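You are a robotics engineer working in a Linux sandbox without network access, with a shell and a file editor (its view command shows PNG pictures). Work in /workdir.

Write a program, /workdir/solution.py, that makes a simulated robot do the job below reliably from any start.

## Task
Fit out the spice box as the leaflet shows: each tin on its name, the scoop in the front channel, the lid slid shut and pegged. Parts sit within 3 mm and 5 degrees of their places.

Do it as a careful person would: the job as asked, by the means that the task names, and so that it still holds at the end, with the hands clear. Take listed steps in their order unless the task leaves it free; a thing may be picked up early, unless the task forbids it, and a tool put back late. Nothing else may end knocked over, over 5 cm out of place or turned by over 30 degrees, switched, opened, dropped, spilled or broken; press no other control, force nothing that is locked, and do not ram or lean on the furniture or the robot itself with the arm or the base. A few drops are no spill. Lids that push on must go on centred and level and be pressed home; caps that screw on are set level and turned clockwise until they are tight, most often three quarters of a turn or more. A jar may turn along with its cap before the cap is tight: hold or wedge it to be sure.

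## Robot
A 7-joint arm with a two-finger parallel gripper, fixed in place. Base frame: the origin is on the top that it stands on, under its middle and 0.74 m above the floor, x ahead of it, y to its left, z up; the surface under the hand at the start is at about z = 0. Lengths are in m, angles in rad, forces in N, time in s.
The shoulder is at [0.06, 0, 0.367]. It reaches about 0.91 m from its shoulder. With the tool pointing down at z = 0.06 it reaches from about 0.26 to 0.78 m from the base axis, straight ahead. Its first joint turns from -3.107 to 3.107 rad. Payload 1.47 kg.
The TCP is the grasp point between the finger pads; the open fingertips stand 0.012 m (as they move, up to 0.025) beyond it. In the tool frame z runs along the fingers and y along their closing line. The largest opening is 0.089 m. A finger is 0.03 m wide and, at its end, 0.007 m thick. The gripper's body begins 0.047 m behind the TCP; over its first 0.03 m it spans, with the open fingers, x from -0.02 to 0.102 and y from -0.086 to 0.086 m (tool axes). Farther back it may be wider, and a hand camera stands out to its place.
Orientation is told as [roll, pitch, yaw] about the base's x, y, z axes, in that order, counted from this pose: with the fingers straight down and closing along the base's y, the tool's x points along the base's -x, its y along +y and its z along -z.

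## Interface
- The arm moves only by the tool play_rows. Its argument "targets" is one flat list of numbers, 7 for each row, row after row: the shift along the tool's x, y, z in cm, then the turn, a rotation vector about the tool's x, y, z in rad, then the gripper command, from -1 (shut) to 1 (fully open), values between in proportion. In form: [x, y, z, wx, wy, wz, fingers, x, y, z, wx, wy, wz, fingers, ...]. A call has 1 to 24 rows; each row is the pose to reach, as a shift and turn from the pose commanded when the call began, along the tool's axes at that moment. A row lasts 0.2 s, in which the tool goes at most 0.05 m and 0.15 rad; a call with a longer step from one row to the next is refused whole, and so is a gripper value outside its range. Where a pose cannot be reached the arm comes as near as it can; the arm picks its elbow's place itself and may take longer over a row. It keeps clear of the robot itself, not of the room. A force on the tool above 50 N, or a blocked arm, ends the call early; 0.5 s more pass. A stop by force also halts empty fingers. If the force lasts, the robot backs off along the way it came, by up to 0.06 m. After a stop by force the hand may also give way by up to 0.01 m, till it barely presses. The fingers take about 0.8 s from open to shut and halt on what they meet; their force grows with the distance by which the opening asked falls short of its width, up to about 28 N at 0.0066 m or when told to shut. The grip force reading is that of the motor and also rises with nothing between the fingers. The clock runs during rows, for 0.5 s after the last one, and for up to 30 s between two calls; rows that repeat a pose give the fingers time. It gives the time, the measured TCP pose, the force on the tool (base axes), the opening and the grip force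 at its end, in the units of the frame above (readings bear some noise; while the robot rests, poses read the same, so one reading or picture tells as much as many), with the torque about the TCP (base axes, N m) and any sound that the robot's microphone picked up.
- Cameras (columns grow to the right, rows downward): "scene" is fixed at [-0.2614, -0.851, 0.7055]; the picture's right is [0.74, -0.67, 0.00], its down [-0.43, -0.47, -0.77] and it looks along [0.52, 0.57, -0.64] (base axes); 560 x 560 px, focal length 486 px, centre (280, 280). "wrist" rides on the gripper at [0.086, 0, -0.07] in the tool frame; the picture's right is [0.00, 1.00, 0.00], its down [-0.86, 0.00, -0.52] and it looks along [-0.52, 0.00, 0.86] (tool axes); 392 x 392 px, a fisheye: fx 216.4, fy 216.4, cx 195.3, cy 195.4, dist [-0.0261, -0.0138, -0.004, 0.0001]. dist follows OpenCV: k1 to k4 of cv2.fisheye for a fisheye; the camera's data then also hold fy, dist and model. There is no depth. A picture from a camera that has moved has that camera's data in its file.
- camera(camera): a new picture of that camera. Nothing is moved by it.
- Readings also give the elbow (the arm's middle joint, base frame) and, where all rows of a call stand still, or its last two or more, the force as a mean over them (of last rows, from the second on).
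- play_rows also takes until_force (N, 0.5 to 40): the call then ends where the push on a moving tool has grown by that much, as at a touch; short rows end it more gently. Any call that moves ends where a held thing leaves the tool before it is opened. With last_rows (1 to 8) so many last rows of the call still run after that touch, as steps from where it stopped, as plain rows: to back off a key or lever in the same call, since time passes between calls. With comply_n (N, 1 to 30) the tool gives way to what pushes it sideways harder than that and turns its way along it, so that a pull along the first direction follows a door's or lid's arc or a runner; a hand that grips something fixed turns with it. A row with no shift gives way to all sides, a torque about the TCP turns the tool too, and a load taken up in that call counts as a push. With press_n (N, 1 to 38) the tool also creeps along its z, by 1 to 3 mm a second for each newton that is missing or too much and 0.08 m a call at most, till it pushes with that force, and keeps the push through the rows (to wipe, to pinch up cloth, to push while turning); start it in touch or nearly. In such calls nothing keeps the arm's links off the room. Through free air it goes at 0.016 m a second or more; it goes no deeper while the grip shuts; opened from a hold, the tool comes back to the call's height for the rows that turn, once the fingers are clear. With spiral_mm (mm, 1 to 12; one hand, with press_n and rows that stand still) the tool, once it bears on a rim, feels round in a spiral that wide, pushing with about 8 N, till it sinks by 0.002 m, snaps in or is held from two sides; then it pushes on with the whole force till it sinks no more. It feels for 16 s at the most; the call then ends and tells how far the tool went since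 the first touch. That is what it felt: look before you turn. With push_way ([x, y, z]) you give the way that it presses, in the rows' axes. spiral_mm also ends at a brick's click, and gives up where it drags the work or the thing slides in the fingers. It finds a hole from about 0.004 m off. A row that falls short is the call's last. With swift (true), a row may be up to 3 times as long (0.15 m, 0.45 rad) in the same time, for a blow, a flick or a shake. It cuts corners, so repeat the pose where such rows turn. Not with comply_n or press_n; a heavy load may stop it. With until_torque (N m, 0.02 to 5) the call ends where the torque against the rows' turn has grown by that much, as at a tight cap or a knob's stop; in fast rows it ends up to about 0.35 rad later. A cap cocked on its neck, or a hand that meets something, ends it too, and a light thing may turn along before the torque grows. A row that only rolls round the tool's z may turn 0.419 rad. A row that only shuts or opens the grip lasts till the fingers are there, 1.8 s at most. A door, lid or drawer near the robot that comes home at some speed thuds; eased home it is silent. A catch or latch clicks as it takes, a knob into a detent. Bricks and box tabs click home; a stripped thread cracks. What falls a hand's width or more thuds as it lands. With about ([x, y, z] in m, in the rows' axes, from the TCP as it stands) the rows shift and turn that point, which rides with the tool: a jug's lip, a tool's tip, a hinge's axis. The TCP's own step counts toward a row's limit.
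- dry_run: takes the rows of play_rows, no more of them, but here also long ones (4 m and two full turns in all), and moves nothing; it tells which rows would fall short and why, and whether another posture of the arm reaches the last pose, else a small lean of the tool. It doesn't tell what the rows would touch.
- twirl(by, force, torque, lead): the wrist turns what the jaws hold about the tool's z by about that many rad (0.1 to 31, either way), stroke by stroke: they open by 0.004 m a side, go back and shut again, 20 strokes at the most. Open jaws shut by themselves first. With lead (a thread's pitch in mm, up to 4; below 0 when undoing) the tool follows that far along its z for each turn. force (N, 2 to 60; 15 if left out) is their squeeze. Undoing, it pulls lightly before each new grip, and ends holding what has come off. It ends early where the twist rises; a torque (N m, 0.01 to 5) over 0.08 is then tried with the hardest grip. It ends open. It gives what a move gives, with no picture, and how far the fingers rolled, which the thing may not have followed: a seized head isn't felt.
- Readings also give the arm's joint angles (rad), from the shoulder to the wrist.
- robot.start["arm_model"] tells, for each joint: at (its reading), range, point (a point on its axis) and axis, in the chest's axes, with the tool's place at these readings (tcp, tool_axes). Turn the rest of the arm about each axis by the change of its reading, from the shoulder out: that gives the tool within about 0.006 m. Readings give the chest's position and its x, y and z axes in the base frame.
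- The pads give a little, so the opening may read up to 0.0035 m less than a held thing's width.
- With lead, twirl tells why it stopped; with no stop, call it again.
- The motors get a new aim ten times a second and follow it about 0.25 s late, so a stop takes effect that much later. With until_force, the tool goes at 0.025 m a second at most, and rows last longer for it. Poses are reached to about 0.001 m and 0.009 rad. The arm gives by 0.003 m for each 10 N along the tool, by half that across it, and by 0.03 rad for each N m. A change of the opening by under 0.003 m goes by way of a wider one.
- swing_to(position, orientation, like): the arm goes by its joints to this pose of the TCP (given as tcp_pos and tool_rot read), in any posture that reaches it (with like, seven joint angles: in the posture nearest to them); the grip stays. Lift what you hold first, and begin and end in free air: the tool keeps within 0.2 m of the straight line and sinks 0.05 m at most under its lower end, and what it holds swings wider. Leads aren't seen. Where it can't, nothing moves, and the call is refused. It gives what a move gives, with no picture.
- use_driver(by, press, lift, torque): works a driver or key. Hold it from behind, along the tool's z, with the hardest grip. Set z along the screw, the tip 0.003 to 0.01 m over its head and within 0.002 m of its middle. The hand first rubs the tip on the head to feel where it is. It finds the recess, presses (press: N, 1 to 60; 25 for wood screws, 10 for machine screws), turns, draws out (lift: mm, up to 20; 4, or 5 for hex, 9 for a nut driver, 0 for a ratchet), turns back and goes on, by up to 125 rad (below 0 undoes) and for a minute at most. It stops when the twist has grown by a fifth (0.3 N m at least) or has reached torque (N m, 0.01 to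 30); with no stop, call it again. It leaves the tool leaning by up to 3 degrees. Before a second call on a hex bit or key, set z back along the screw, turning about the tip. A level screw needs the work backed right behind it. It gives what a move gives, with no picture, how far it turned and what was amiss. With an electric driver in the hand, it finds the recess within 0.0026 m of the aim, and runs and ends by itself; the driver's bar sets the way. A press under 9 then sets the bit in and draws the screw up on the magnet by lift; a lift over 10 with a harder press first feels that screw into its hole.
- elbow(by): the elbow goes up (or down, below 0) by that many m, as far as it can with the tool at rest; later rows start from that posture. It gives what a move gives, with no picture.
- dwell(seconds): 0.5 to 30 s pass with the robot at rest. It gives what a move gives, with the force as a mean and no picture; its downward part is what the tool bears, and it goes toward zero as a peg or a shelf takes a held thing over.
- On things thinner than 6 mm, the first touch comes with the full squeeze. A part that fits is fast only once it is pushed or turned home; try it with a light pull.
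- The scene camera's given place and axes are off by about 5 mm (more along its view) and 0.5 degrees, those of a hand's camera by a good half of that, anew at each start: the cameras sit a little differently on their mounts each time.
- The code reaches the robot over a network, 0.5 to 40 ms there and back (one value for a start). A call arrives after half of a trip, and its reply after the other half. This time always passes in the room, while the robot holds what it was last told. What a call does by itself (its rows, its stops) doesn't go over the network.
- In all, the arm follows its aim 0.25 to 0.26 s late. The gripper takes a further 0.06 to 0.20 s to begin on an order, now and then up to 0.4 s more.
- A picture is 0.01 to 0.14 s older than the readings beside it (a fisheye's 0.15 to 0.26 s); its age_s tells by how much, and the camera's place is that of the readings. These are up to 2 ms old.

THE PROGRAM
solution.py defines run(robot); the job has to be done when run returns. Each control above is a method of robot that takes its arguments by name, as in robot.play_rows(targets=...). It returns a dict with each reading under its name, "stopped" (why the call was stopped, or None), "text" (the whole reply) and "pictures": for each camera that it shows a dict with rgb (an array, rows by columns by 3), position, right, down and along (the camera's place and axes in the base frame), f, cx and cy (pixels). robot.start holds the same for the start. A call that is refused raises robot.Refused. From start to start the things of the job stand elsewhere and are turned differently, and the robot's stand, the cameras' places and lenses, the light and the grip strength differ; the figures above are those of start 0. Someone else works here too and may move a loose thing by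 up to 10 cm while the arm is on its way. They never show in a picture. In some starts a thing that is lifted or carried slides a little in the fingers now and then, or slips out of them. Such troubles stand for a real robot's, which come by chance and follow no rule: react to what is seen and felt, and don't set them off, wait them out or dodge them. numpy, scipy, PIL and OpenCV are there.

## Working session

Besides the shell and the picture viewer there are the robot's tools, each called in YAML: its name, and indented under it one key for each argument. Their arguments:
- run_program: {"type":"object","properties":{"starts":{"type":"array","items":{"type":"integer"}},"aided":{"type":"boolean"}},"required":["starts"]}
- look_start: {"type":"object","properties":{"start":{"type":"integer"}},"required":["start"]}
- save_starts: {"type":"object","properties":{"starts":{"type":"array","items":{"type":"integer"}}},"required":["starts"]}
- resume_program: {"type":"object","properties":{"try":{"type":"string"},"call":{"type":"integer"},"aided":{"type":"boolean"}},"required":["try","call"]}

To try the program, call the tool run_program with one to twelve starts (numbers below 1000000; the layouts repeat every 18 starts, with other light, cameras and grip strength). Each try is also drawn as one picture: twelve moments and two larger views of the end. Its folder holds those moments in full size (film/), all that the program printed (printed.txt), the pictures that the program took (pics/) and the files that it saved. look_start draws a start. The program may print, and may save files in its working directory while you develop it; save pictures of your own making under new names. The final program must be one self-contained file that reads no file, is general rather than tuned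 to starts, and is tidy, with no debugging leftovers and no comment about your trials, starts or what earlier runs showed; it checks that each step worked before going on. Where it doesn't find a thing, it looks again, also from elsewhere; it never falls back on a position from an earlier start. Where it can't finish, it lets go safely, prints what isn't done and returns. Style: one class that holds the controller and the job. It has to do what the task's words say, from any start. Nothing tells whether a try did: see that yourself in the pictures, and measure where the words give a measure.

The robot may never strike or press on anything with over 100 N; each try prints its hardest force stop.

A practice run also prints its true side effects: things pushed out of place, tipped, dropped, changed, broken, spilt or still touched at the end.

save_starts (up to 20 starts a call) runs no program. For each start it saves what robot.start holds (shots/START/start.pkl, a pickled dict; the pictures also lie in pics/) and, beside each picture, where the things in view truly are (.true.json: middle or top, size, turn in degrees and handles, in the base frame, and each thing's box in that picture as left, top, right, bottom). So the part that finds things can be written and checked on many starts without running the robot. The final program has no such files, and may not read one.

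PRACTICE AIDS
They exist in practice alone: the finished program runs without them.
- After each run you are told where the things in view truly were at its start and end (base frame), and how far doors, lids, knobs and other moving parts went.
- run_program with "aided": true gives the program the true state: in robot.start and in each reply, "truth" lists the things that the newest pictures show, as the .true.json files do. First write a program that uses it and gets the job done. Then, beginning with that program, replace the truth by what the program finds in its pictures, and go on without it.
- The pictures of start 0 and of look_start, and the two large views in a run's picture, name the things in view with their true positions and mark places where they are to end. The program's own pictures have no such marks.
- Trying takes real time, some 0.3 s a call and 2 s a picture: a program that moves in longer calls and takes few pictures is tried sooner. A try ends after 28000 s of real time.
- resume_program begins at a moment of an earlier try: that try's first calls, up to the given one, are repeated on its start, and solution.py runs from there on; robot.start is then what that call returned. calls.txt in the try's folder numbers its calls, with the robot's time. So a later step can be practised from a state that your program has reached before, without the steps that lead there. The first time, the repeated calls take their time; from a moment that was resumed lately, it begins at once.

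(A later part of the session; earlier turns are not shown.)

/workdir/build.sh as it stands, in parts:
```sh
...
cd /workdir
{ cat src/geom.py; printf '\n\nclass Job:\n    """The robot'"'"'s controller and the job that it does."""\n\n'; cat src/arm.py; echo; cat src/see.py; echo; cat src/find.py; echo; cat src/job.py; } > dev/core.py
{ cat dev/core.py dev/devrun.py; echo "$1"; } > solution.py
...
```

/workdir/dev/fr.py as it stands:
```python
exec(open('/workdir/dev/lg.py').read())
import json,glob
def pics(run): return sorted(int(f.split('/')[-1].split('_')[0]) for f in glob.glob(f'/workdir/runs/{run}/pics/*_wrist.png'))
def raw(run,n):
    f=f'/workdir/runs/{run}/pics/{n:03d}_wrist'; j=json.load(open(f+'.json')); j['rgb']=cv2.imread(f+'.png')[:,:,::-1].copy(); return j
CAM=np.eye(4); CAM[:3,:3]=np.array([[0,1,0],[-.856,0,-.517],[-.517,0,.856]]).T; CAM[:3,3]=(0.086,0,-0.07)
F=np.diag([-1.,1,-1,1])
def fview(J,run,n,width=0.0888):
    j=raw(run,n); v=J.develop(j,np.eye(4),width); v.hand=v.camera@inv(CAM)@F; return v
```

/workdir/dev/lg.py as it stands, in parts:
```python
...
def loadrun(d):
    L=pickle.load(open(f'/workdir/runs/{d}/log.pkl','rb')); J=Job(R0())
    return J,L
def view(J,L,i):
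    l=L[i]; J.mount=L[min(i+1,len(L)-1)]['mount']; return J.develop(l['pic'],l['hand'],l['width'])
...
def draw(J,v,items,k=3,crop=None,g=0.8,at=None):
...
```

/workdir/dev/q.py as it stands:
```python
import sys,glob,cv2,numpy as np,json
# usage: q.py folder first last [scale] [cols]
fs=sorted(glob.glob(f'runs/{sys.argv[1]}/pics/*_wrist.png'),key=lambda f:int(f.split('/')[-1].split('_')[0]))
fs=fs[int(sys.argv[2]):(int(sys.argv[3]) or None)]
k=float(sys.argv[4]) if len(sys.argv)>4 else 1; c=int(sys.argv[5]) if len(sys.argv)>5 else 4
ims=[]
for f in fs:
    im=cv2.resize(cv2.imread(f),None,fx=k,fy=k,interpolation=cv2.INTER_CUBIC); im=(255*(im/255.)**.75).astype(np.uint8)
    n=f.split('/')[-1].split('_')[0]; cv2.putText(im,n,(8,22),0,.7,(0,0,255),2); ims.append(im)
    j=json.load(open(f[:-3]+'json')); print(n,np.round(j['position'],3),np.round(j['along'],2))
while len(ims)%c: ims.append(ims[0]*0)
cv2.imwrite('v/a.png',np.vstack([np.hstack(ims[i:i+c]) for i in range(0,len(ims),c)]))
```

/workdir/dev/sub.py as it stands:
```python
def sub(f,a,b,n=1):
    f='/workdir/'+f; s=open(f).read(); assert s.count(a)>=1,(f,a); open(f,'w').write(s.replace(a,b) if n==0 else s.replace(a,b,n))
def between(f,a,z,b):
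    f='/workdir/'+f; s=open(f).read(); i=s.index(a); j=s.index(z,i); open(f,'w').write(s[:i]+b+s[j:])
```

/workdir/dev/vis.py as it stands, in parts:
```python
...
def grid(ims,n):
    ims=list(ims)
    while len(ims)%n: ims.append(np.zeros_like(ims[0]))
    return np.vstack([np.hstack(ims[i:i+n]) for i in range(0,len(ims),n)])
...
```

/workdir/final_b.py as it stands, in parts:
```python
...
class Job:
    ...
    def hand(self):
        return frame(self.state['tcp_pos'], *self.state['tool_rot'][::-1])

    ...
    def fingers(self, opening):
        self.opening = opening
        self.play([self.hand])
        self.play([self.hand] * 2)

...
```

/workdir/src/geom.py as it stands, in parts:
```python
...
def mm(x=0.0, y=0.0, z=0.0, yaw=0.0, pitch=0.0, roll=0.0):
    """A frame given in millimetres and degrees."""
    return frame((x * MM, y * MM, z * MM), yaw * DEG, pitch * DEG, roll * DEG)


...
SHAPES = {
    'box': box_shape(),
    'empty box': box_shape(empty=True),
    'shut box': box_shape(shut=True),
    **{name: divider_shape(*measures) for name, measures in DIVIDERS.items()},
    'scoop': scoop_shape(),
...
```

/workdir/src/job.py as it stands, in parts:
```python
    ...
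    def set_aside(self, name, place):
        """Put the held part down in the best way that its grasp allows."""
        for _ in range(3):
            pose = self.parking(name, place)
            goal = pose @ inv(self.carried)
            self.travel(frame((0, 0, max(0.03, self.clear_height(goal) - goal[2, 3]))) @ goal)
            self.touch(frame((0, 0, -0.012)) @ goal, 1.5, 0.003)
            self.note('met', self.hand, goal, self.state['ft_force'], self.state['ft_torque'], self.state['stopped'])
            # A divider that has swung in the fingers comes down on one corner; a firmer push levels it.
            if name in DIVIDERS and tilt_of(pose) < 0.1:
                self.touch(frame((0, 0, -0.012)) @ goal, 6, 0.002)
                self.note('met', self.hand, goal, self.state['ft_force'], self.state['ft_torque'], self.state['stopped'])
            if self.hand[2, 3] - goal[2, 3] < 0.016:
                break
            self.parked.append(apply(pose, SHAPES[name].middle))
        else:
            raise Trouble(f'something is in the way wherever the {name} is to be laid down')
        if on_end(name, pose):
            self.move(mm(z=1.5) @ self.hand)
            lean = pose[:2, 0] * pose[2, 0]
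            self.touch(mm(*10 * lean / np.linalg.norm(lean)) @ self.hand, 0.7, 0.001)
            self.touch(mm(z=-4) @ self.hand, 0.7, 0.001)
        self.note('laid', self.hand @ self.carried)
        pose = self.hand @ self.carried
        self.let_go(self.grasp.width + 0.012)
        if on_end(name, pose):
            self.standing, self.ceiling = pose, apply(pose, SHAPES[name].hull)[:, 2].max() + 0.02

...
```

```bash
cd /workdir; cat tshut.txt; cat $(ls -d runs/069*)/notes.txt | cut -c1-330
```

```text
1732 True <404.2 67.5 0.0|-129.9 -0.0 0.0> <404.3 67.9 0.0|-140.2 -0.0 0.0> [(np.float32(15.996422), 57), (np.float32(7.1905975), 29)] [(np.float32(14.90333), 57), (np.float32(6.033599), 29)]
1736 True <403.9 67.6 0.0|-129.9 -0.0 0.0> <403.8 67.4 0.0|-129.9 -0.0 0.0> [(np.float32(57.0), 58), (np.float32(8.931176), 18)] [(np.float32(58.0), 58), (np.float32(9.107857), 18)]
1828 True <404.0 67.6 0.0|-130.0 -0.0 0.0> <404.1 67.7 0.0|-129.9 -0.0 0.0> [(np.float32(57.0), 58), (np.float32(6.1058292), 18)] [(np.float32(57.0), 58), (np.float32(5.8422294), 18)]
1924 True <404.3 67.9 0.0|-130.0 -0.0 0.0> <404.6 68.3 0.0|-129.9 -0.0 0.0> [(np.float32(58.0), 58), (np.float32(4.0), 7)] [(np.float32(57.0), 58), (np.float32(9.058347), 19)]
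060_start103 98 tilt 0 | box e=(1.1,0.1) 48/48 0/0 | shut box e=(0.5,0.1) 52/52 9/9
060_start107 76 tilt 0 | box e=(0.6,-0.2) 47/48 0/0 | shut box e=(-0.5,-0.3) 50/52 9/10
060_start108 135 tilt 1 | box e=(-0.5,-0.2) 45/45 11/11 | shut box e=(-1.9,-0.2) 49/50 12/19
064_start110 83 tilt 0 | box e=(0.8,-1.1) 45/46 0/0 | shut box e=(0.4,-1.1) 47/50 10/10
064_start114 89 tilt 0 | box e=(0.8,1.0) 48/48 0/0 | shut box e=(0.1,1.0) 52/52 10/10
064_start115 77 tilt 45 | box e=(1.3,0.3) 56/58 12/21 | shut box e=(-0.2,0.3) 61/62 20/23
064_start117 69 tilt 0 | box e=(0.2,1.0) 48/48 0/0 | shut box e=(0.0,1.1) 52/52 10/10
064_start121 68 tilt 0 | box e=(0.9,-0.3) 48/48 0/0 | shut box e=(-0.0,-0.3) 52/52 15/15
064_start126 96 tilt 0 | box e=(1.2,0.6) 45/45 12/13 | shut box e=(0.5,0.6) 49/49 22/23
 309 c186 v9 POINT 0
 321 c193 v11 standing (np.float32(0.55354303), np.float64(0.5796366742602372)) <213.3 147.2 82.8|178.5 84.5 85.9>
 321 c193 v11 near short divider <312.6 211.9 10.0|1.0 0.0 0.0>
 321 c193 v11 regrasp 1.8 <-23.0 0.0 44.7|180.0 40.0 0.0> 0.0048 0.0248
 346 c207 v11 grip long divider 0.005 <-0.2 0.4 -0.1|-0.1 -0.1 0.1> False q [ 1.2  0.4 -0.1  2.4 -0.3  1.2 -0.3]
 350 c213 v11 park 0.6 1.9 <40.0 520.0 0.0|-160.0 0.0 0.0> <61.4 527.8 44.7|20.0 39.9 -0.0>
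 372 c220 v11 met <62.2 527.9 54.7|19.8 39.6 -0.4> <61.4 527.8 44.7|20.0 39.9 -0.0> [-0.1, 0.5, 1.0] [0.02, -0.05, 0.0] None
 374 c222 v11 met <61.0 527.3 54.8|19.8 39.6 -0.4> <61.4 527.8 44.7|20.0 39.9 -0.0> [0.9, -0.6, 0.0] [0.0, -0.02, -0.02] None
 374 c222 v11 laid <40.0 519.4 9.9|-159.9 0.3 0.3> q [ 1.5  0.9 -0.1  1.5  0.7  1.2 -2.6]
 374 c223 v11 TRUE {'name': 'long divider', 'centre': [0.01, 0.509, 0.035], 'size': [0.165, 0.005, 0.044], 'yaw': 20.0, 'tilt': 171, 'foot_top_z': [0.0, 0.07]} <40.0 519.4 9.9|-159.9 0.3 0.3>
 387 c232 v12 guess long divider 0.06 <177.8 423.4 10.0|95.6 0.0 0.0>
 387 c232 v12 guess long divider 0.05 <180.8 366.4 10.0|87.2 0.0 0.0>
 402 c242 v15 spot long divider 0.29 <7.4 506.7 0.0|20.0 0.0 0.0>
 402 c242 v15 inspect long divider 0.6 <11.7 508.6 44.8|20.0 0.1 178.9>
 402 c242 v15 notches 0.282 0.05
 402 c242 v15 regrasp 5.8 <-23.0 0.0 -0.7|0.0 40.0 180.0> 0.0048 0.0168
 432 c253 v15 grip long divider 0.0047 <0.3 0.3 0.1|-0.1 0.0 -0.0> False q [ 2.1  0.7 -0.2  2.  -0.9  0.7 -0.7]
 436 c258 v15 park 5.0 1.9 <210.2 58.9 82.2|-179.6 83.0 90.0> <213.0 57.9 104.9|-97.8 49.5 -10.8>
 455 c265 v15 met <212.1 57.2 105.7|-98.3 49.5 -11.5> <213.0 57.9 104.9|-97.8 49.5 -10.8> [-0.3, 0.5, 0.9] [0.01, 0.03, 0.01] None
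 461 c270 v15 laid <215.0 59.4 83.0|-179.9 82.5 89.6> q [ 1.2 -0.3 -1.9  3.   0.6  0.7 -2.6]
 461 c271 v15 TRUE {'name': 'long divider', 'centre': [0.215, 0.082, 0.082], 'size': [0.165, 0.005, 0.044], 'yaw': 180.0, 'tilt': 90, 'foot_top_z': [0.0, 0.164]} <215.0 59.4 83.0|-179.9 82.5 89.6>
 479 c285 v17 standing (np.float32(0.9568529), np.float32(0.95545274)) <214.2 58.8 83.2|-177.7 82.2 91.5>
 479 c285 v17 regrasp 2.1 <-27.8 0.0 45.6|180.0 50.0 0.0> 0.0048 0.0248
 501 c297 v17 grip long divider 0.0049 <0.0 -0.1 -2.2|-0.1 -0.0 -0.1> False q [ 1.1  0.1 -0.2  2.7 -0.4  1.  -0.4]
TIMEOUT
```

```bash
cd /workdir; rm -f v/a.png; cat > dev/t127b.py <<'E'
exec(open('/workdir/dev/fr.py').read())
J,L=loadrun('069_start127'); J.note=print; m=SHAPES['long divider']; J.box=L[11]['box']
for i in (9,10,11):
    for t in L[i]['truth'] or []:
        if 'long' in t['name']: print(i,t)
T=mm(213.3,147.2,82.8,178.5,84.5,85.9)
ims=[draw(J,view(J,L,i),[(m,T)],k=3,crop=330) for i in (10,11)]
cv2.imwrite('v/a.png',grid(ims,2))
E
python dev/t127b.py; grep -n "^def mm" -A4 src/geom.py
```

```text
9 {'name': 'long divider', 'centre': [0.214, 0.17, 0.082], 'size': [0.165, 0.005, 0.044], 'yaw': -1.0, 'tilt': 90, 'foot_top_z': [0.0, 0.164]}
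10 {'name': 'long divider', 'centre': [0.214, 0.17, 0.082], 'size': [0.165, 0.005, 0.044], 'yaw': -1.0, 'tilt': 90, 'foot_top_z': [0.0, 0.164]}
11 {'name': 'long divider', 'centre': [0.214, 0.17, 0.082], 'size': [0.165, 0.005, 0.044], 'yaw': -1.0, 'tilt': 90, 'foot_top_z': [0.0, 0.164]}
48:def mm(x=0.0, y=0.0, z=0.0, yaw=0.0, pitch=0.0, roll=0.0):
49-    """A frame given in millimetres and degrees."""
50-    return frame((x * MM, y * MM, z * MM), yaw * DEG, pitch * DEG, roll * DEG)
51-
52-
```

View /workdir/v/a.png

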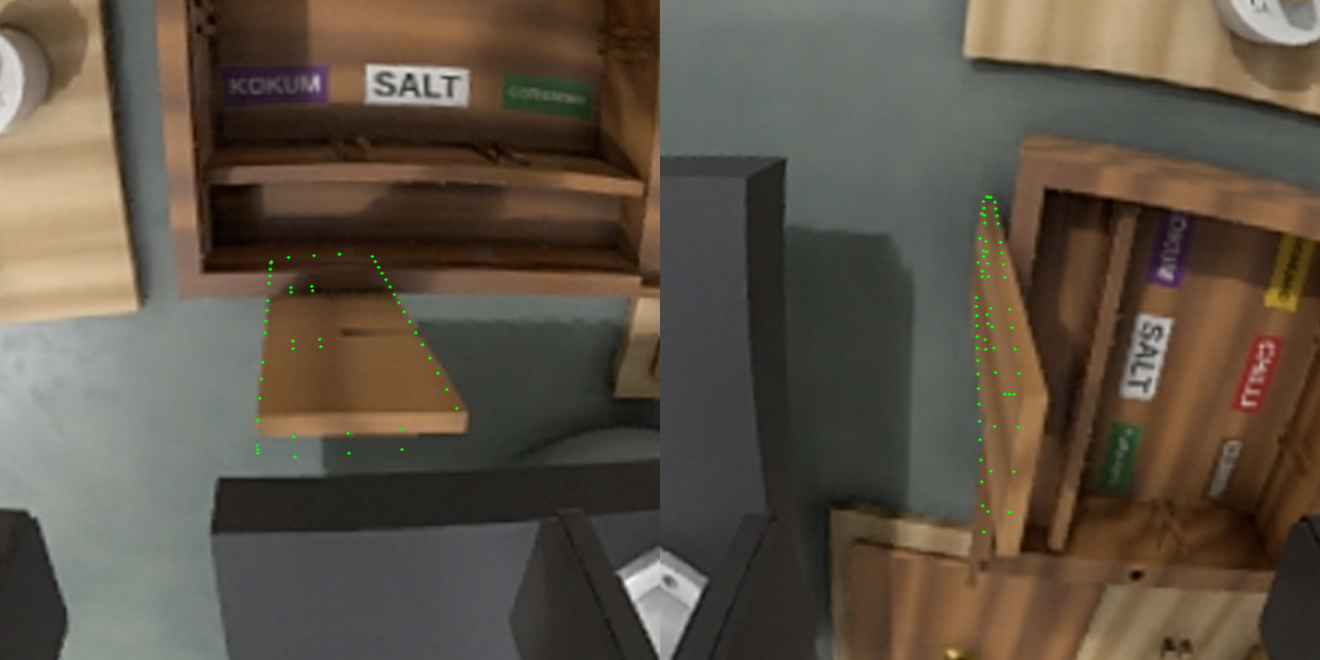

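```bash
cd /workdir; python - <<'E'
exec(open('/workdir/dev/sub.py').read())
sub('src/job.py','''        """Put the held part down in the best way that its grasp allows."""
        for _ in range(3):''','''        """Put the held part down in the best way that its grasp allows; one that lands early everywhere has slid in the fingers."""
        for early in (0.016, 0.04, 0.06):''')
sub('src/job.py',"            if self.hand[2, 3] - goal[2, 3] < 0.016:","            if self.hand[2, 3] - goal[2, 3] < early:")
E
python final.py; python -m py_compile solution.py; cp solution.py final_c.py; diff final_b.py final_c.py
```

```text
2067 lines; longest 176 ; over 140: 35
166c166
< def box_shape(empty):
---
> def box_shape(empty=False, shut=False):
168c168
<     lines += [((x, -68, 58.1), (x, 68, 58.1)) for x in (79.5, 95.5)]
---
>     lines += [((x, -68, z), (x, 68, z)) for x, z in ([(96, 63.1)] if shut else [(79.5, 58.1), (95.5, 58.1)])]
180c180
<     return shape(lines, [(3.5, 58.1, 87.5)], walls, inside=inside, step=12)
---
>     return shape(lines, [(3.5, 63.1 if shut else 58.1, 87.5)], walls, inside=inside, step=12)
191c191
<     return SimpleNamespace(blocks=[(low - by, high + by) for low, high in model.blocks], drums=[drum + (by, -by, by) for drum in model.drums])
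---
>     return SimpleNamespace(blocks=[block + [[-by], [by]] for block in model.blocks], drums=[drum + (by, -by, by) for drum in model.drums])
235,236c235,237
<     'empty box': box_shape(True),
<     'box': box_shape(False),
---
>     'box': box_shape(),
>     'empty box': box_shape(empty=True),
>     'shut box': box_shape(shut=True),
1087c1088
<         model, before, fits = SHAPES['box'], self.box, []
---
>         model, before, fits = SHAPES['shut box' if self.held == 'peg' else 'box'], self.box, []
1617,1618c1618,1619
<         """Put the held part down in the best way that its grasp allows."""
<         for _ in range(3):
---
>         """Put the held part down in the best way that its grasp allows; one that lands early everywhere has slid in the fingers."""
>         for early in (0.016, 0.04, 0.06):
1623c1624,1627
<             if self.hand[2, 3] - goal[2, 3] < 0.016:
---
>             # A divider that has swung in the fingers comes down on one corner; a firmer push levels it.
>             if name in DIVIDERS and tilt_of(pose) < 0.1:
>                 self.touch(frame((0, 0, -0.012)) @ goal, 6, 0.002)
>             if self.hand[2, 3] - goal[2, 3] < early:
1628,1630c1632
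<         if 'divider' in name and tilt_of(pose) < 0.1:
<             self.touch(frame((0, 0, -0.006)) @ self.hand, 4, 0.002)
<         elif on_end(name, pose):
---
>         if on_end(name, pose):
1992a1995,1997
>         if self.held:
>             self.parked = []
>             self.set_aside(name, place)
```

run_program:
  starts: [137,138,139,140,141,142,143,144,145,146]

```text
start 137: the program ran to its end; ended at 1165 s after 885 calls; force stops 0; side effects: none; picture: runs/070_start137/film.png
truly, at the start (base frame, m): spice box middle [0.309, 0.222, 0.035], turned -92.0 degrees; long divider middle [0.412, -0.04, 0.032], turned -89.0 degrees; short divider middle [0.47, 0.032, 0.032], turned -89.0 degrees; short divider middle [0.473, -0.108, 0.032], turned -89.0 degrees; turmeric tin middle [0.295, 0.535, 0.033], turned -80.0 degrees; chilli tin middle [0.371, 0.444, 0.033], turned -98.0 degrees; cumin tin middle [0.304, 0.616, 0.033], turned -89.0 degrees; kokum tin middle [0.38, 0.526, 0.033], turned -107.0 degrees; salt tin middle [0.287, 0.453, 0.033], turned -71.0 degrees; coriander tin middle [0.388, 0.607, 0.033], turned -116.0 degrees; spice scoop middle [0.211, 0.543, 0.022], turned -96.0 degrees; sliding lid middle [0.274, -0.019, 0.024], turned -89.0 degrees; lid peg middle [0.258, -0.214, 0.018], turned 174.0 degrees; divider board middle [0.347, -0.041, 0.016], turned -89.0 degrees
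truly, at the end (base frame, m): spice box middle [0.311, 0.222, 0.035], turned -92.0 degrees; sliding lid middle [0.312, 0.22, 0.072], turned -92.0 degrees; lid peg middle [0.309, 0.135, 0.061], turned 3.0 degrees; divider board middle [0.347, -0.041, 0.016], turned -89.0 degrees; spice box leaflet middle [0.563, 0.406, 0.133], turned -91.0 degrees
Mishap: the arm did not get to [0.225 0.286 0.36 ]: it fell short.
Mishap: the short divider does not go in.
Mishap: the chilli slipped out of the fingers.
Mishap: the salt slipped out of the fingers.
The spice box is fitted out, shut and pegged.

start 138: the program ran to its end; ended at 947 s after 695 calls; force stops 0; side effects: none; picture: runs/070_start138/film.png
truly, at the start (base frame, m): spice box middle [0.284, 0.235, 0.035], turned -63.0 degrees; long divider middle [0.406, -0.047, 0.032], turned -90.0 degrees; short divider middle [0.466, 0.023, 0.032], turned -90.0 degrees; short divider middle [0.466, -0.117, 0.032], turned -90.0 degrees; turmeric tin middle [0.348, 0.536, 0.033], turned -140.0 degrees; chilli tin middle [0.421, 0.457, 0.033], turned -91.0 degrees; cumin tin middle [0.333, 0.619, 0.033], turned -82.0 degrees; kokum tin middle [0.433, 0.54, 0.033], turned -154.0 degrees; salt tin middle [0.336, 0.455, 0.033], turned -64.0 degrees; coriander tin middle [0.418, 0.621, 0.033], turned -109.0 degrees; spice scoop middle [0.238, 0.542, 0.021], turned -123.0 degrees; sliding lid middle [0.269, -0.023, 0.024], turned -90.0 degrees; lid peg middle [0.261, -0.233, 0.018], turned -142.0 degrees; tin board middle [0.345, 0.537, 0.008], turned -89.0 degrees
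truly, at the end (base frame, m): spice box middle [0.283, 0.236, 0.035], turned -63.0 degrees; sliding lid middle [0.284, 0.234, 0.072], turned -63.0 degrees; lid peg middle [0.322, 0.158, 0.061], turned 34.0 degrees; divider board middle [0.341, -0.047, 0.016], turned -90.0 degrees; spice box leaflet middle [0.597, 0.418, 0.133], turned -89.0 degrees; tin board middle [0.345, 0.537, 0.008], turned -89.0 degrees
The spice box is fitted out, shut and pegged.

start 139: the program ran to its end; ended at 1140 s after 871 calls; force stops 0; side effects: none; picture: runs/070_start139/film.png
truly, at the start (base frame, m): spice box middle [0.328, 0.28, 0.035], turned -86.0 degrees; long divider middle [0.408, 0.005, 0.032], turned -93.0 degrees; short divider middle [0.471, 0.072, 0.032], turned -93.0 degrees; short divider middle [0.464, -0.068, 0.032], turned -93.0 degrees; turmeric tin middle [0.304, 0.541, 0.033], turned -78.0 degrees; chilli tin middle [0.384, 0.435, 0.033], turned -29.0 degrees; cumin tin middle [0.31, 0.639, 0.033], turned 100.0 degrees; kokum tin middle [0.389, 0.534, 0.033], turned -105.0 degrees; salt tin middle [0.298, 0.459, 0.033], turned -69.0 degrees; coriander tin middle [0.395, 0.616, 0.033], turned -114.0 degrees; spice scoop middle [0.219, 0.547, 0.022], turned -94.0 degrees; sliding lid middle [0.272, 0.036, 0.024], turned -93.0 degrees; lid peg middle [0.258, -0.098, 0.029], turned -93.0 degrees; tin board middle [0.314, 0.54, 0.008], turned -94.0 degrees; spice box leaflet middle [0.594, 0.441, 0.133], turned -87.0 degrees
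truly, at the end (base frame, m): spice box middle [0.327, 0.281, 0.035], turned -85.0 degrees; sliding lid middle [0.327, 0.278, 0.072], turned -85.0 degrees; lid peg middle [0.335, 0.194, 0.061], turned 102.0 degrees; divider board middle [0.343, 0.008, 0.016], turned -93.0 degrees; spice box leaflet middle [0.594, 0.441, 0.133], turned -87.0 degrees; tin board middle [0.314, 0.54, 0.008], turned -94.0 degrees
Mishap: the coriander slipped out of the fingers.
The spice box is fitted out, shut and pegged.

start 140: the program ran to its end; ended at 985 s after 729 calls; force stops 0; side effects: none; picture: runs/070_start140/film.png
truly, at the start (base frame, m): spice box middle [0.274, 0.238, 0.035], turned -77.0 degrees; long divider middle [0.379, -0.054, 0.032], turned -91.0 degrees; short divider middle [0.44, 0.016, 0.032], turned -91.0 degrees; short divider middle [0.438, -0.124, 0.032], turned -91.0 degrees; turmeric tin middle [0.285, 0.528, 0.033], turned -87.0 degrees; chilli tin middle [0.35, 0.43, 0.033], turned -105.0 degrees; cumin tin middle [0.303, 0.608, 0.033], turned -96.0 degrees; kokum tin middle [0.384, 0.497, 0.033], turned 148.0 degrees; salt tin middle [0.267, 0.448, 0.033], turned -78.0 degrees; coriander tin middle [0.386, 0.59, 0.033], turned -123.0 degrees; spice scoop middle [0.202, 0.547, 0.022], turned -103.0 degrees; sliding lid middle [0.261, -0.002, 0.024], turned 72.0 degrees; lid peg middle [0.212, -0.232, 0.018], turned -100.0 degrees; spice box leaflet middle [0.559, 0.362, 0.133], turned -91.0 degrees; divider board middle [0.314, -0.053, 0.016], turned -91.0 degrees
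truly, at the end (base frame, m): spice box middle [0.274, 0.238, 0.035], turned -77.0 degrees; sliding lid middle [0.274, 0.236, 0.072], turned -77.0 degrees; lid peg middle [0.294, 0.153, 0.061], turned 112.0 degrees; divider board middle [0.313, -0.053, 0.016], turned -91.0 degrees; spice box leaflet middle [0.559, 0.362, 0.133], turned -91.0 degrees; tin board middle [0.295, 0.526, 0.008], turned -103.0 degrees
The spice box is fitted out, shut and pegged.

start 141: the program ran to its end; ended at 1034 s after 790 calls; force stops 0; side effects: none; picture: runs/070_start141/film.png
truly, at the start (base frame, m): spice box middle [0.293, 0.242, 0.035], turned -103.0 degrees; long divider middle [0.359, -0.041, 0.032], turned -92.0 degrees; short divider middle [0.421, 0.028, 0.032], turned -92.0 degrees; short divider middle [0.417, -0.112, 0.032], turned -92.0 degrees; turmeric tin middle [0.278, 0.53, 0.033], turned -61.0 degrees; chilli tin middle [0.379, 0.469, 0.033], turned -79.0 degrees; cumin tin middle [0.26, 0.61, 0.033], turned -70.0 degrees; kokum tin middle [0.361, 0.549, 0.033], turned -88.0 degrees; salt tin middle [0.296, 0.45, 0.033], turned -52.0 degrees; coriander tin middle [0.343, 0.629, 0.033], turned -97.0 degrees; spice scoop middle [0.195, 0.512, 0.022], turned -77.0 degrees; sliding lid middle [0.223, -0.013, 0.024], turned -92.0 degrees; lid peg middle [0.199, -0.2, 0.018], turned 178.0 degrees; divider board middle [0.294, -0.039, 0.016], turned -92.0 degrees; spice box leaflet middle [0.575, 0.338, 0.133], turned -91.0 degrees
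truly, at the end (base frame, m): spice box middle [0.294, 0.242, 0.035], turned -103.0 degrees; sliding lid middle [0.293, 0.24, 0.072], turned -103.0 degrees; lid peg middle [0.275, 0.157, 0.061], turned 17.0 degrees; divider board middle [0.296, -0.039, 0.016], turned -92.0 degrees; spice box leaflet middle [0.575, 0.338, 0.133], turned -91.0 degrees; tin board middle [0.288, 0.532, 0.008], turned -77.0 degrees
The spice box is fitted out, shut and pegged.

start 142: the program ran to its end; ended at 998 s after 711 calls; force stops 0; side effects: none; picture: runs/070_start142/film.png
truly, at the start (base frame, m): spice box middle [0.314, 0.098, 0.035], turned -25.0 degrees; long divider middle [0.608, -0.022, 0.032], turned -44.0 degrees; short divider middle [0.6, 0.07, 0.032], turned -44.0 degrees; short divider middle [0.7, -0.028, 0.032], turned -44.0 degrees; turmeric tin middle [0.156, 0.334, 0.033], turned -21.0 degrees; chilli tin middle [0.272, 0.353, 0.033], turned -39.0 degrees; cumin tin middle [0.086, 0.375, 0.033], turned 155.0 degrees; kokum tin middle [0.207, 0.402, 0.033], turned -48.0 degrees; salt tin middle [0.221, 0.285, 0.033], turned -12.0 degrees; coriander tin middle [0.141, 0.451, 0.033], turned -57.0 degrees; spice scoop middle [0.105, 0.266, 0.022], turned -37.0 degrees; sliding lid middle [0.495, -0.103, 0.024], turned -44.0 degrees; tin board middle [0.162, 0.342, 0.008], turned -37.0 degrees; spice box leaflet middle [0.454, 0.419, 0.133], turned -44.0 degrees
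truly, at the end (base frame, m): spice box middle [0.313, 0.096, 0.035], turned -25.0 degrees; sliding lid middle [0.315, 0.095, 0.072], turned -25.0 degrees; lid peg middle [0.392, 0.059, 0.061], turned 91.0 degrees; divider board middle [0.562, -0.068, 0.016], turned -44.0 degrees; spice box leaflet middle [0.454, 0.419, 0.133], turned -44.0 degrees; tin board middle [0.162, 0.342, 0.008], turned -37.0 degrees
The spice box is fitted out, shut and pegged.

start 143: the program ran to its end; ended at 1017 s after 771 calls; force stops 0; side effects: none; picture: runs/070_start143/film.png
truly, at the start (base frame, m): spice box middle [0.289, 0.208, 0.035], turned -112.0 degrees; long divider middle [0.366, -0.066, 0.032], turned -89.0 degrees; short divider middle [0.425, 0.005, 0.032], turned -89.0 degrees; short divider middle [0.427, -0.135, 0.032], turned -89.0 degrees; turmeric tin middle [0.277, 0.51, 0.033], turned -83.0 degrees; chilli tin middle [0.348, 0.415, 0.033], turned -101.0 degrees; cumin tin middle [0.29, 0.591, 0.033], turned -92.0 degrees; kokum tin middle [0.361, 0.496, 0.033], turned -110.0 degrees; salt tin middle [0.264, 0.429, 0.033], turned -74.0 degrees; coriander tin middle [0.374, 0.577, 0.033], turned -119.0 degrees; spice scoop middle [0.193, 0.523, 0.022], turned -99.0 degrees; sliding lid middle [0.229, -0.044, 0.024], turned -89.0 degrees; lid peg middle [0.199, -0.245, 0.018], turned -175.0 degrees; tin board middle [0.287, 0.508, 0.008], turned -99.0 degrees; spice box leaflet middle [0.548, 0.364, 0.133], turned -88.0 degrees
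truly, at the end (base frame, m): spice box middle [0.297, 0.209, 0.035], turned -101.0 degrees; sliding lid middle [0.296, 0.207, 0.072], turned -101.0 degrees; lid peg middle [0.28, 0.124, 0.061], turned 3.0 degrees; divider board middle [0.3, -0.067, 0.016], turned -89.0 degrees; spice box leaflet middle [0.548, 0.364, 0.133], turned -88.0 degrees; tin board middle [0.287, 0.508, 0.008], turned -99.0 degrees
Mishap: the fingers did not close on the cumin.
The spice box is fitted out, shut and pegged.

start 144: the program ran to its end; ended at 1257 s after 940 calls; force stops 0; side effects: none; picture: runs/070_start144/film.png
truly, at the start (base frame, m): spice box middle [0.28, -0.307, 0.035], turned -90.0 degrees; long divider middle [0.301, -0.572, 0.032], turned -90.0 degrees; short divider middle [0.361, -0.502, 0.032], turned -90.0 degrees; short divider middle [0.36, -0.642, 0.032], turned -90.0 degrees; turmeric tin middle [0.25, -0.016, 0.033], turned -70.0 degrees; chilli tin middle [0.341, -0.092, 0.033], turned -88.0 degrees; cumin tin middle [0.244, 0.066, 0.033], turned -79.0 degrees; kokum tin middle [0.335, -0.01, 0.033], turned -97.0 degrees; salt tin middle [0.248, -0.112, 0.033], turned -107.0 degrees; coriander tin middle [0.329, 0.072, 0.033], turned -106.0 degrees; spice scoop middle [0.165, -0.022, 0.022], turned -86.0 degrees; sliding lid middle [0.164, -0.547, 0.024], turned -90.0 degrees; lid peg middle [0.155, -0.681, 0.029], turned -90.0 degrees; spice box leaflet middle [0.566, -0.187, 0.133], turned -94.0 degrees; tin board middle [0.26, -0.015, 0.008], turned -86.0 degrees
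truly, at the end (base frame, m): spice box middle [0.281, -0.307, 0.035], turned -90.0 degrees; sliding lid middle [0.281, -0.309, 0.072], turned -90.0 degrees; lid peg middle [0.281, -0.395, 0.061], turned 55.0 degrees; divider board middle [0.236, -0.572, 0.016], turned -90.0 degrees; spice box leaflet middle [0.566, -0.187, 0.133], turned -94.0 degrees; tin board middle [0.26, -0.015, 0.008], turned -86.0 degrees
The spice box is fitted out, shut and pegged.

start 145: the program ran to its end; ended at 979 s after 723 calls; force stops 1, the hardest at 50 N; side effects: none; picture: runs/070_start145/film.png
truly, at the start (base frame, m): spice box middle [0.296, 0.128, 0.035], turned -90.0 degrees; long divider middle [0.353, -0.13, 0.032], turned -93.0 degrees; short divider middle [0.417, -0.063, 0.032], turned -93.0 degrees; short divider middle [0.409, -0.203, 0.032], turned -93.0 degrees; turmeric tin middle [0.297, 0.386, 0.033], turned -72.0 degrees; chilli tin middle [0.385, 0.308, 0.033], turned -90.0 degrees; cumin tin middle [0.293, 0.468, 0.033], turned -81.0 degrees; kokum tin middle [0.381, 0.377, 0.033], turned -120.0 degrees; salt tin middle [0.3, 0.304, 0.033], turned -63.0 degrees; coriander tin middle [0.378, 0.471, 0.033], turned -108.0 degrees; spice scoop middle [0.212, 0.383, 0.022], turned -88.0 degrees; sliding lid middle [0.217, -0.099, 0.024], turned -93.0 degrees; lid peg middle [0.269, -0.336, 0.018], turned -102.0 degrees; spice box leaflet middle [0.582, 0.225, 0.133], turned -92.0 degrees; tin board middle [0.307, 0.387, 0.008], turned -88.0 degrees
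truly, at the end (base frame, m): spice box middle [0.296, 0.127, 0.035], turned -90.0 degrees; sliding lid middle [0.296, 0.121, 0.072], turned -90.0 degrees; lid peg middle [0.295, 0.057, 0.07], turned 180.0 degrees; divider board middle [0.288, -0.127, 0.016], turned -93.0 degrees; spice box leaflet middle [0.582, 0.225, 0.133], turned -92.0 degrees; tin board middle [0.307, 0.387, 0.008], turned -88.0 degrees
Mishap: the peg does not go in.
The spice box is fitted out, shut and pegged.

start 146: the program ran to its end; ended at 1021 s after 741 calls; force stops 0; side effects: none; picture: runs/070_start146/film.png
truly, at the start (base frame, m): spice box middle [0.248, 0.191, 0.035], turned -178.0 degrees; long divider middle [0.356, -0.047, 0.032], turned -90.0 degrees; short divider middle [0.416, 0.023, 0.032], turned -90.0 degrees; short divider middle [0.416, -0.117, 0.032], turned -90.0 degrees; turmeric tin middle [0.271, 0.54, 0.033], turned -92.0 degrees; chilli tin middle [0.327, 0.435, 0.033], turned -110.0 degrees; cumin tin middle [0.297, 0.618, 0.033], turned -101.0 degrees; kokum tin middle [0.352, 0.513, 0.033], turned -119.0 degrees; salt tin middle [0.258, 0.451, 0.033], turned -33.0 degrees; coriander tin middle [0.378, 0.591, 0.033], turned -128.0 degrees; spice scoop middle [0.191, 0.566, 0.022], turned -108.0 degrees; sliding lid middle [0.219, -0.023, 0.024], turned -90.0 degrees; lid peg middle [0.223, -0.192, 0.018], turned 159.0 degrees; tin board middle [0.281, 0.537, 0.008], turned -108.0 degrees
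truly, at the end (base frame, m): spice box middle [0.269, 0.243, 0.035], turned 140.0 degrees; sliding lid middle [0.267, 0.245, 0.072], turned 140.0 degrees; lid peg middle [0.202, 0.299, 0.061], turned -160.0 degrees; tin board middle [0.281, 0.537, 0.008], turned -108.0 degrees; spice box leaflet middle [0.565, 0.365, 0.133], turned -93.0 degrees; divider board middle [0.291, -0.047, 0.016], turned -90.0 degrees
Mishap: the kokum slipped out of the fingers.
The spice box is fitted out, shut and pegged.
```

```bash
cd /workdir; rm -f v/a.png; python dev/q.py 070_start145 -18 0 0.8 6; tail -130 runs/070_start145/calls.txt | awk '{printf "%s:%s:%s ", $1,$2,substr($4,1,4)}'; grep -v "play_rows$\|dry_run$\|dwell$\|camera$" runs/070_start145/calls.txt | tail
```

```text
615 [0.317 0.129 0.159] [-0.13 -0.55 -0.83]
620 [0.317 0.192 0.158] [-0.13 -0.55 -0.83]
625 [0.317 0.21  0.158] [-0.13 -0.55 -0.83]
632 [0.293 0.15  0.26 ] [ 0.05 -0.52 -0.85]
636 [ 0.298 -0.196  0.33 ] [-0.06  0.51 -0.86]
639 [ 0.355 -0.095  0.33 ] [-0.46 -0.23 -0.85]
643 [0.382 0.386 0.331] [-0.51 -0.02 -0.86]
647 [0.284 0.45  0.33 ] [ 0.19 -0.48 -0.86]
651 [ 0.273 -0.364  0.221] [-0.    0.51 -0.86]
657 [ 0.286 -0.423  0.179] [-0.09  0.51 -0.86]
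672 [0.297 0.135 0.209] [-0.   -0.52 -0.85]
705 [0.318 0.109 0.29 ] [-0.45  0.26 -0.86]
710 [ 0.284 -0.334  0.31 ] [-0.45  0.26 -0.86]
713 [ 0.259 -0.337  0.239] [-0.27  0.45 -0.85]
716 [ 0.221 -0.416  0.209] [ 0.17  0.48 -0.86]
719 [ 0.344 -0.342  0.211] [-0.51  0.09 -0.86]
725 [ 0.21  -0.34   0.183] [ 0.23  0.08 -0.97]
747 [ 0.296 -0.085  0.116] [ 0.    0.97 -0.24]
594:797.1:dwel 595:797.1:came 596:803.6:play 597:806.5:play 598:807.6:dwel 599:807.6:came 600:808.2:dry_ 601:809.2:play 602:810.4:play 603:810.4:dry_ 604:811.5:dwel 605:811.5:came 606:814.3:play 607:815.5:play 608:816.5:play 609:819.5:play 610:820.4:play 611:821.5:play 612:822.4:play 613:824.1:play 614:825.0:play 615:825.9:play 616:826.6:play 617:831.1:play 618:834.6:play 619:835.7:dwel 620:835.7:came 621:840.0:play 622:840.9:play 623:841.6:play 624:842.9:play 625:844.0:play 626:845.1:play 627:846.2:play 628:847.9:play 629:848.8:play 630:849.8:play 631:850.6:play 632:851.7:play 633:852.6:play 634:854.0:play 635:854.9:play 636:856.0:play 637:857.3:dry_ 638:857.4:dry_ 639:861.7:play 640:862.4:play 641:866.9:play 642:871.0:play 643:871.9:play 644:872.8:play 645:873.7:play 646:875.0:play 647:875.8:play 648:875.9:dry_ 649:878.6:play 650:882.8:play 651:883.9:dwel 652:883.9:came 653:887.4:play 654:888.6:elbo 655:889.7:dwel 656:889.7:came 657:893.0:play 658:894.1:dwel 659:894.1:came 660:896.5:play 661:897.6:dwel 662:897.6:came 663:901.5:play 664:902.6:dwel 665:902.6:came 666:904.0:dry_ 667:906.1:play 668:908.9:play 669:908.9:dry_ 670:910.0:dwel 671:910.0:came 672:913.0:play 673:914.1:play 674:915.2:play 675:916.3:play 676:917.4:play 677:920.9:play 678:921.8:play 679:922.7:play 680:923.8:play 681:924.7:play 682:926.4:play 683:927.3:play 684:928.2:play 685:928.9:play 686:928.9:dry_ 687:931.8:play 688:936.4:play 689:938.3:play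 690:939.0:play 691:940.1:dwel 692:940.1:came 693:944.1:play 694:945.0:play 695:945.7:play 696:947.0:play 697:948.1:play 698:949.2:play 699:950.3:play 700:951.4:play 701:952.5:play 702:953.6:play 703:955.3:play 704:956.2:play 705:957.2:play 706:958.1:play 707:959.1:play 708:960.0:play 709:962.5:play 710:963.4:play 711:964.5:play 712:965.4:play 713:966.5:play 714:967.4:play 715:967.4:dry_ 716:969.3:play 717:970.0:play 718:972.5:play 719:973.7:play 720:975.9:play 721:976.8:play 722:978.3:play 723:979.2:play 4 5.9 s swing_to
45 73.3 s elbow
149 221.5 s elbow
291 404.5 s elbow
504 670.0 s elbow
543 727.9 s elbow
654 888.6 s elbow
```

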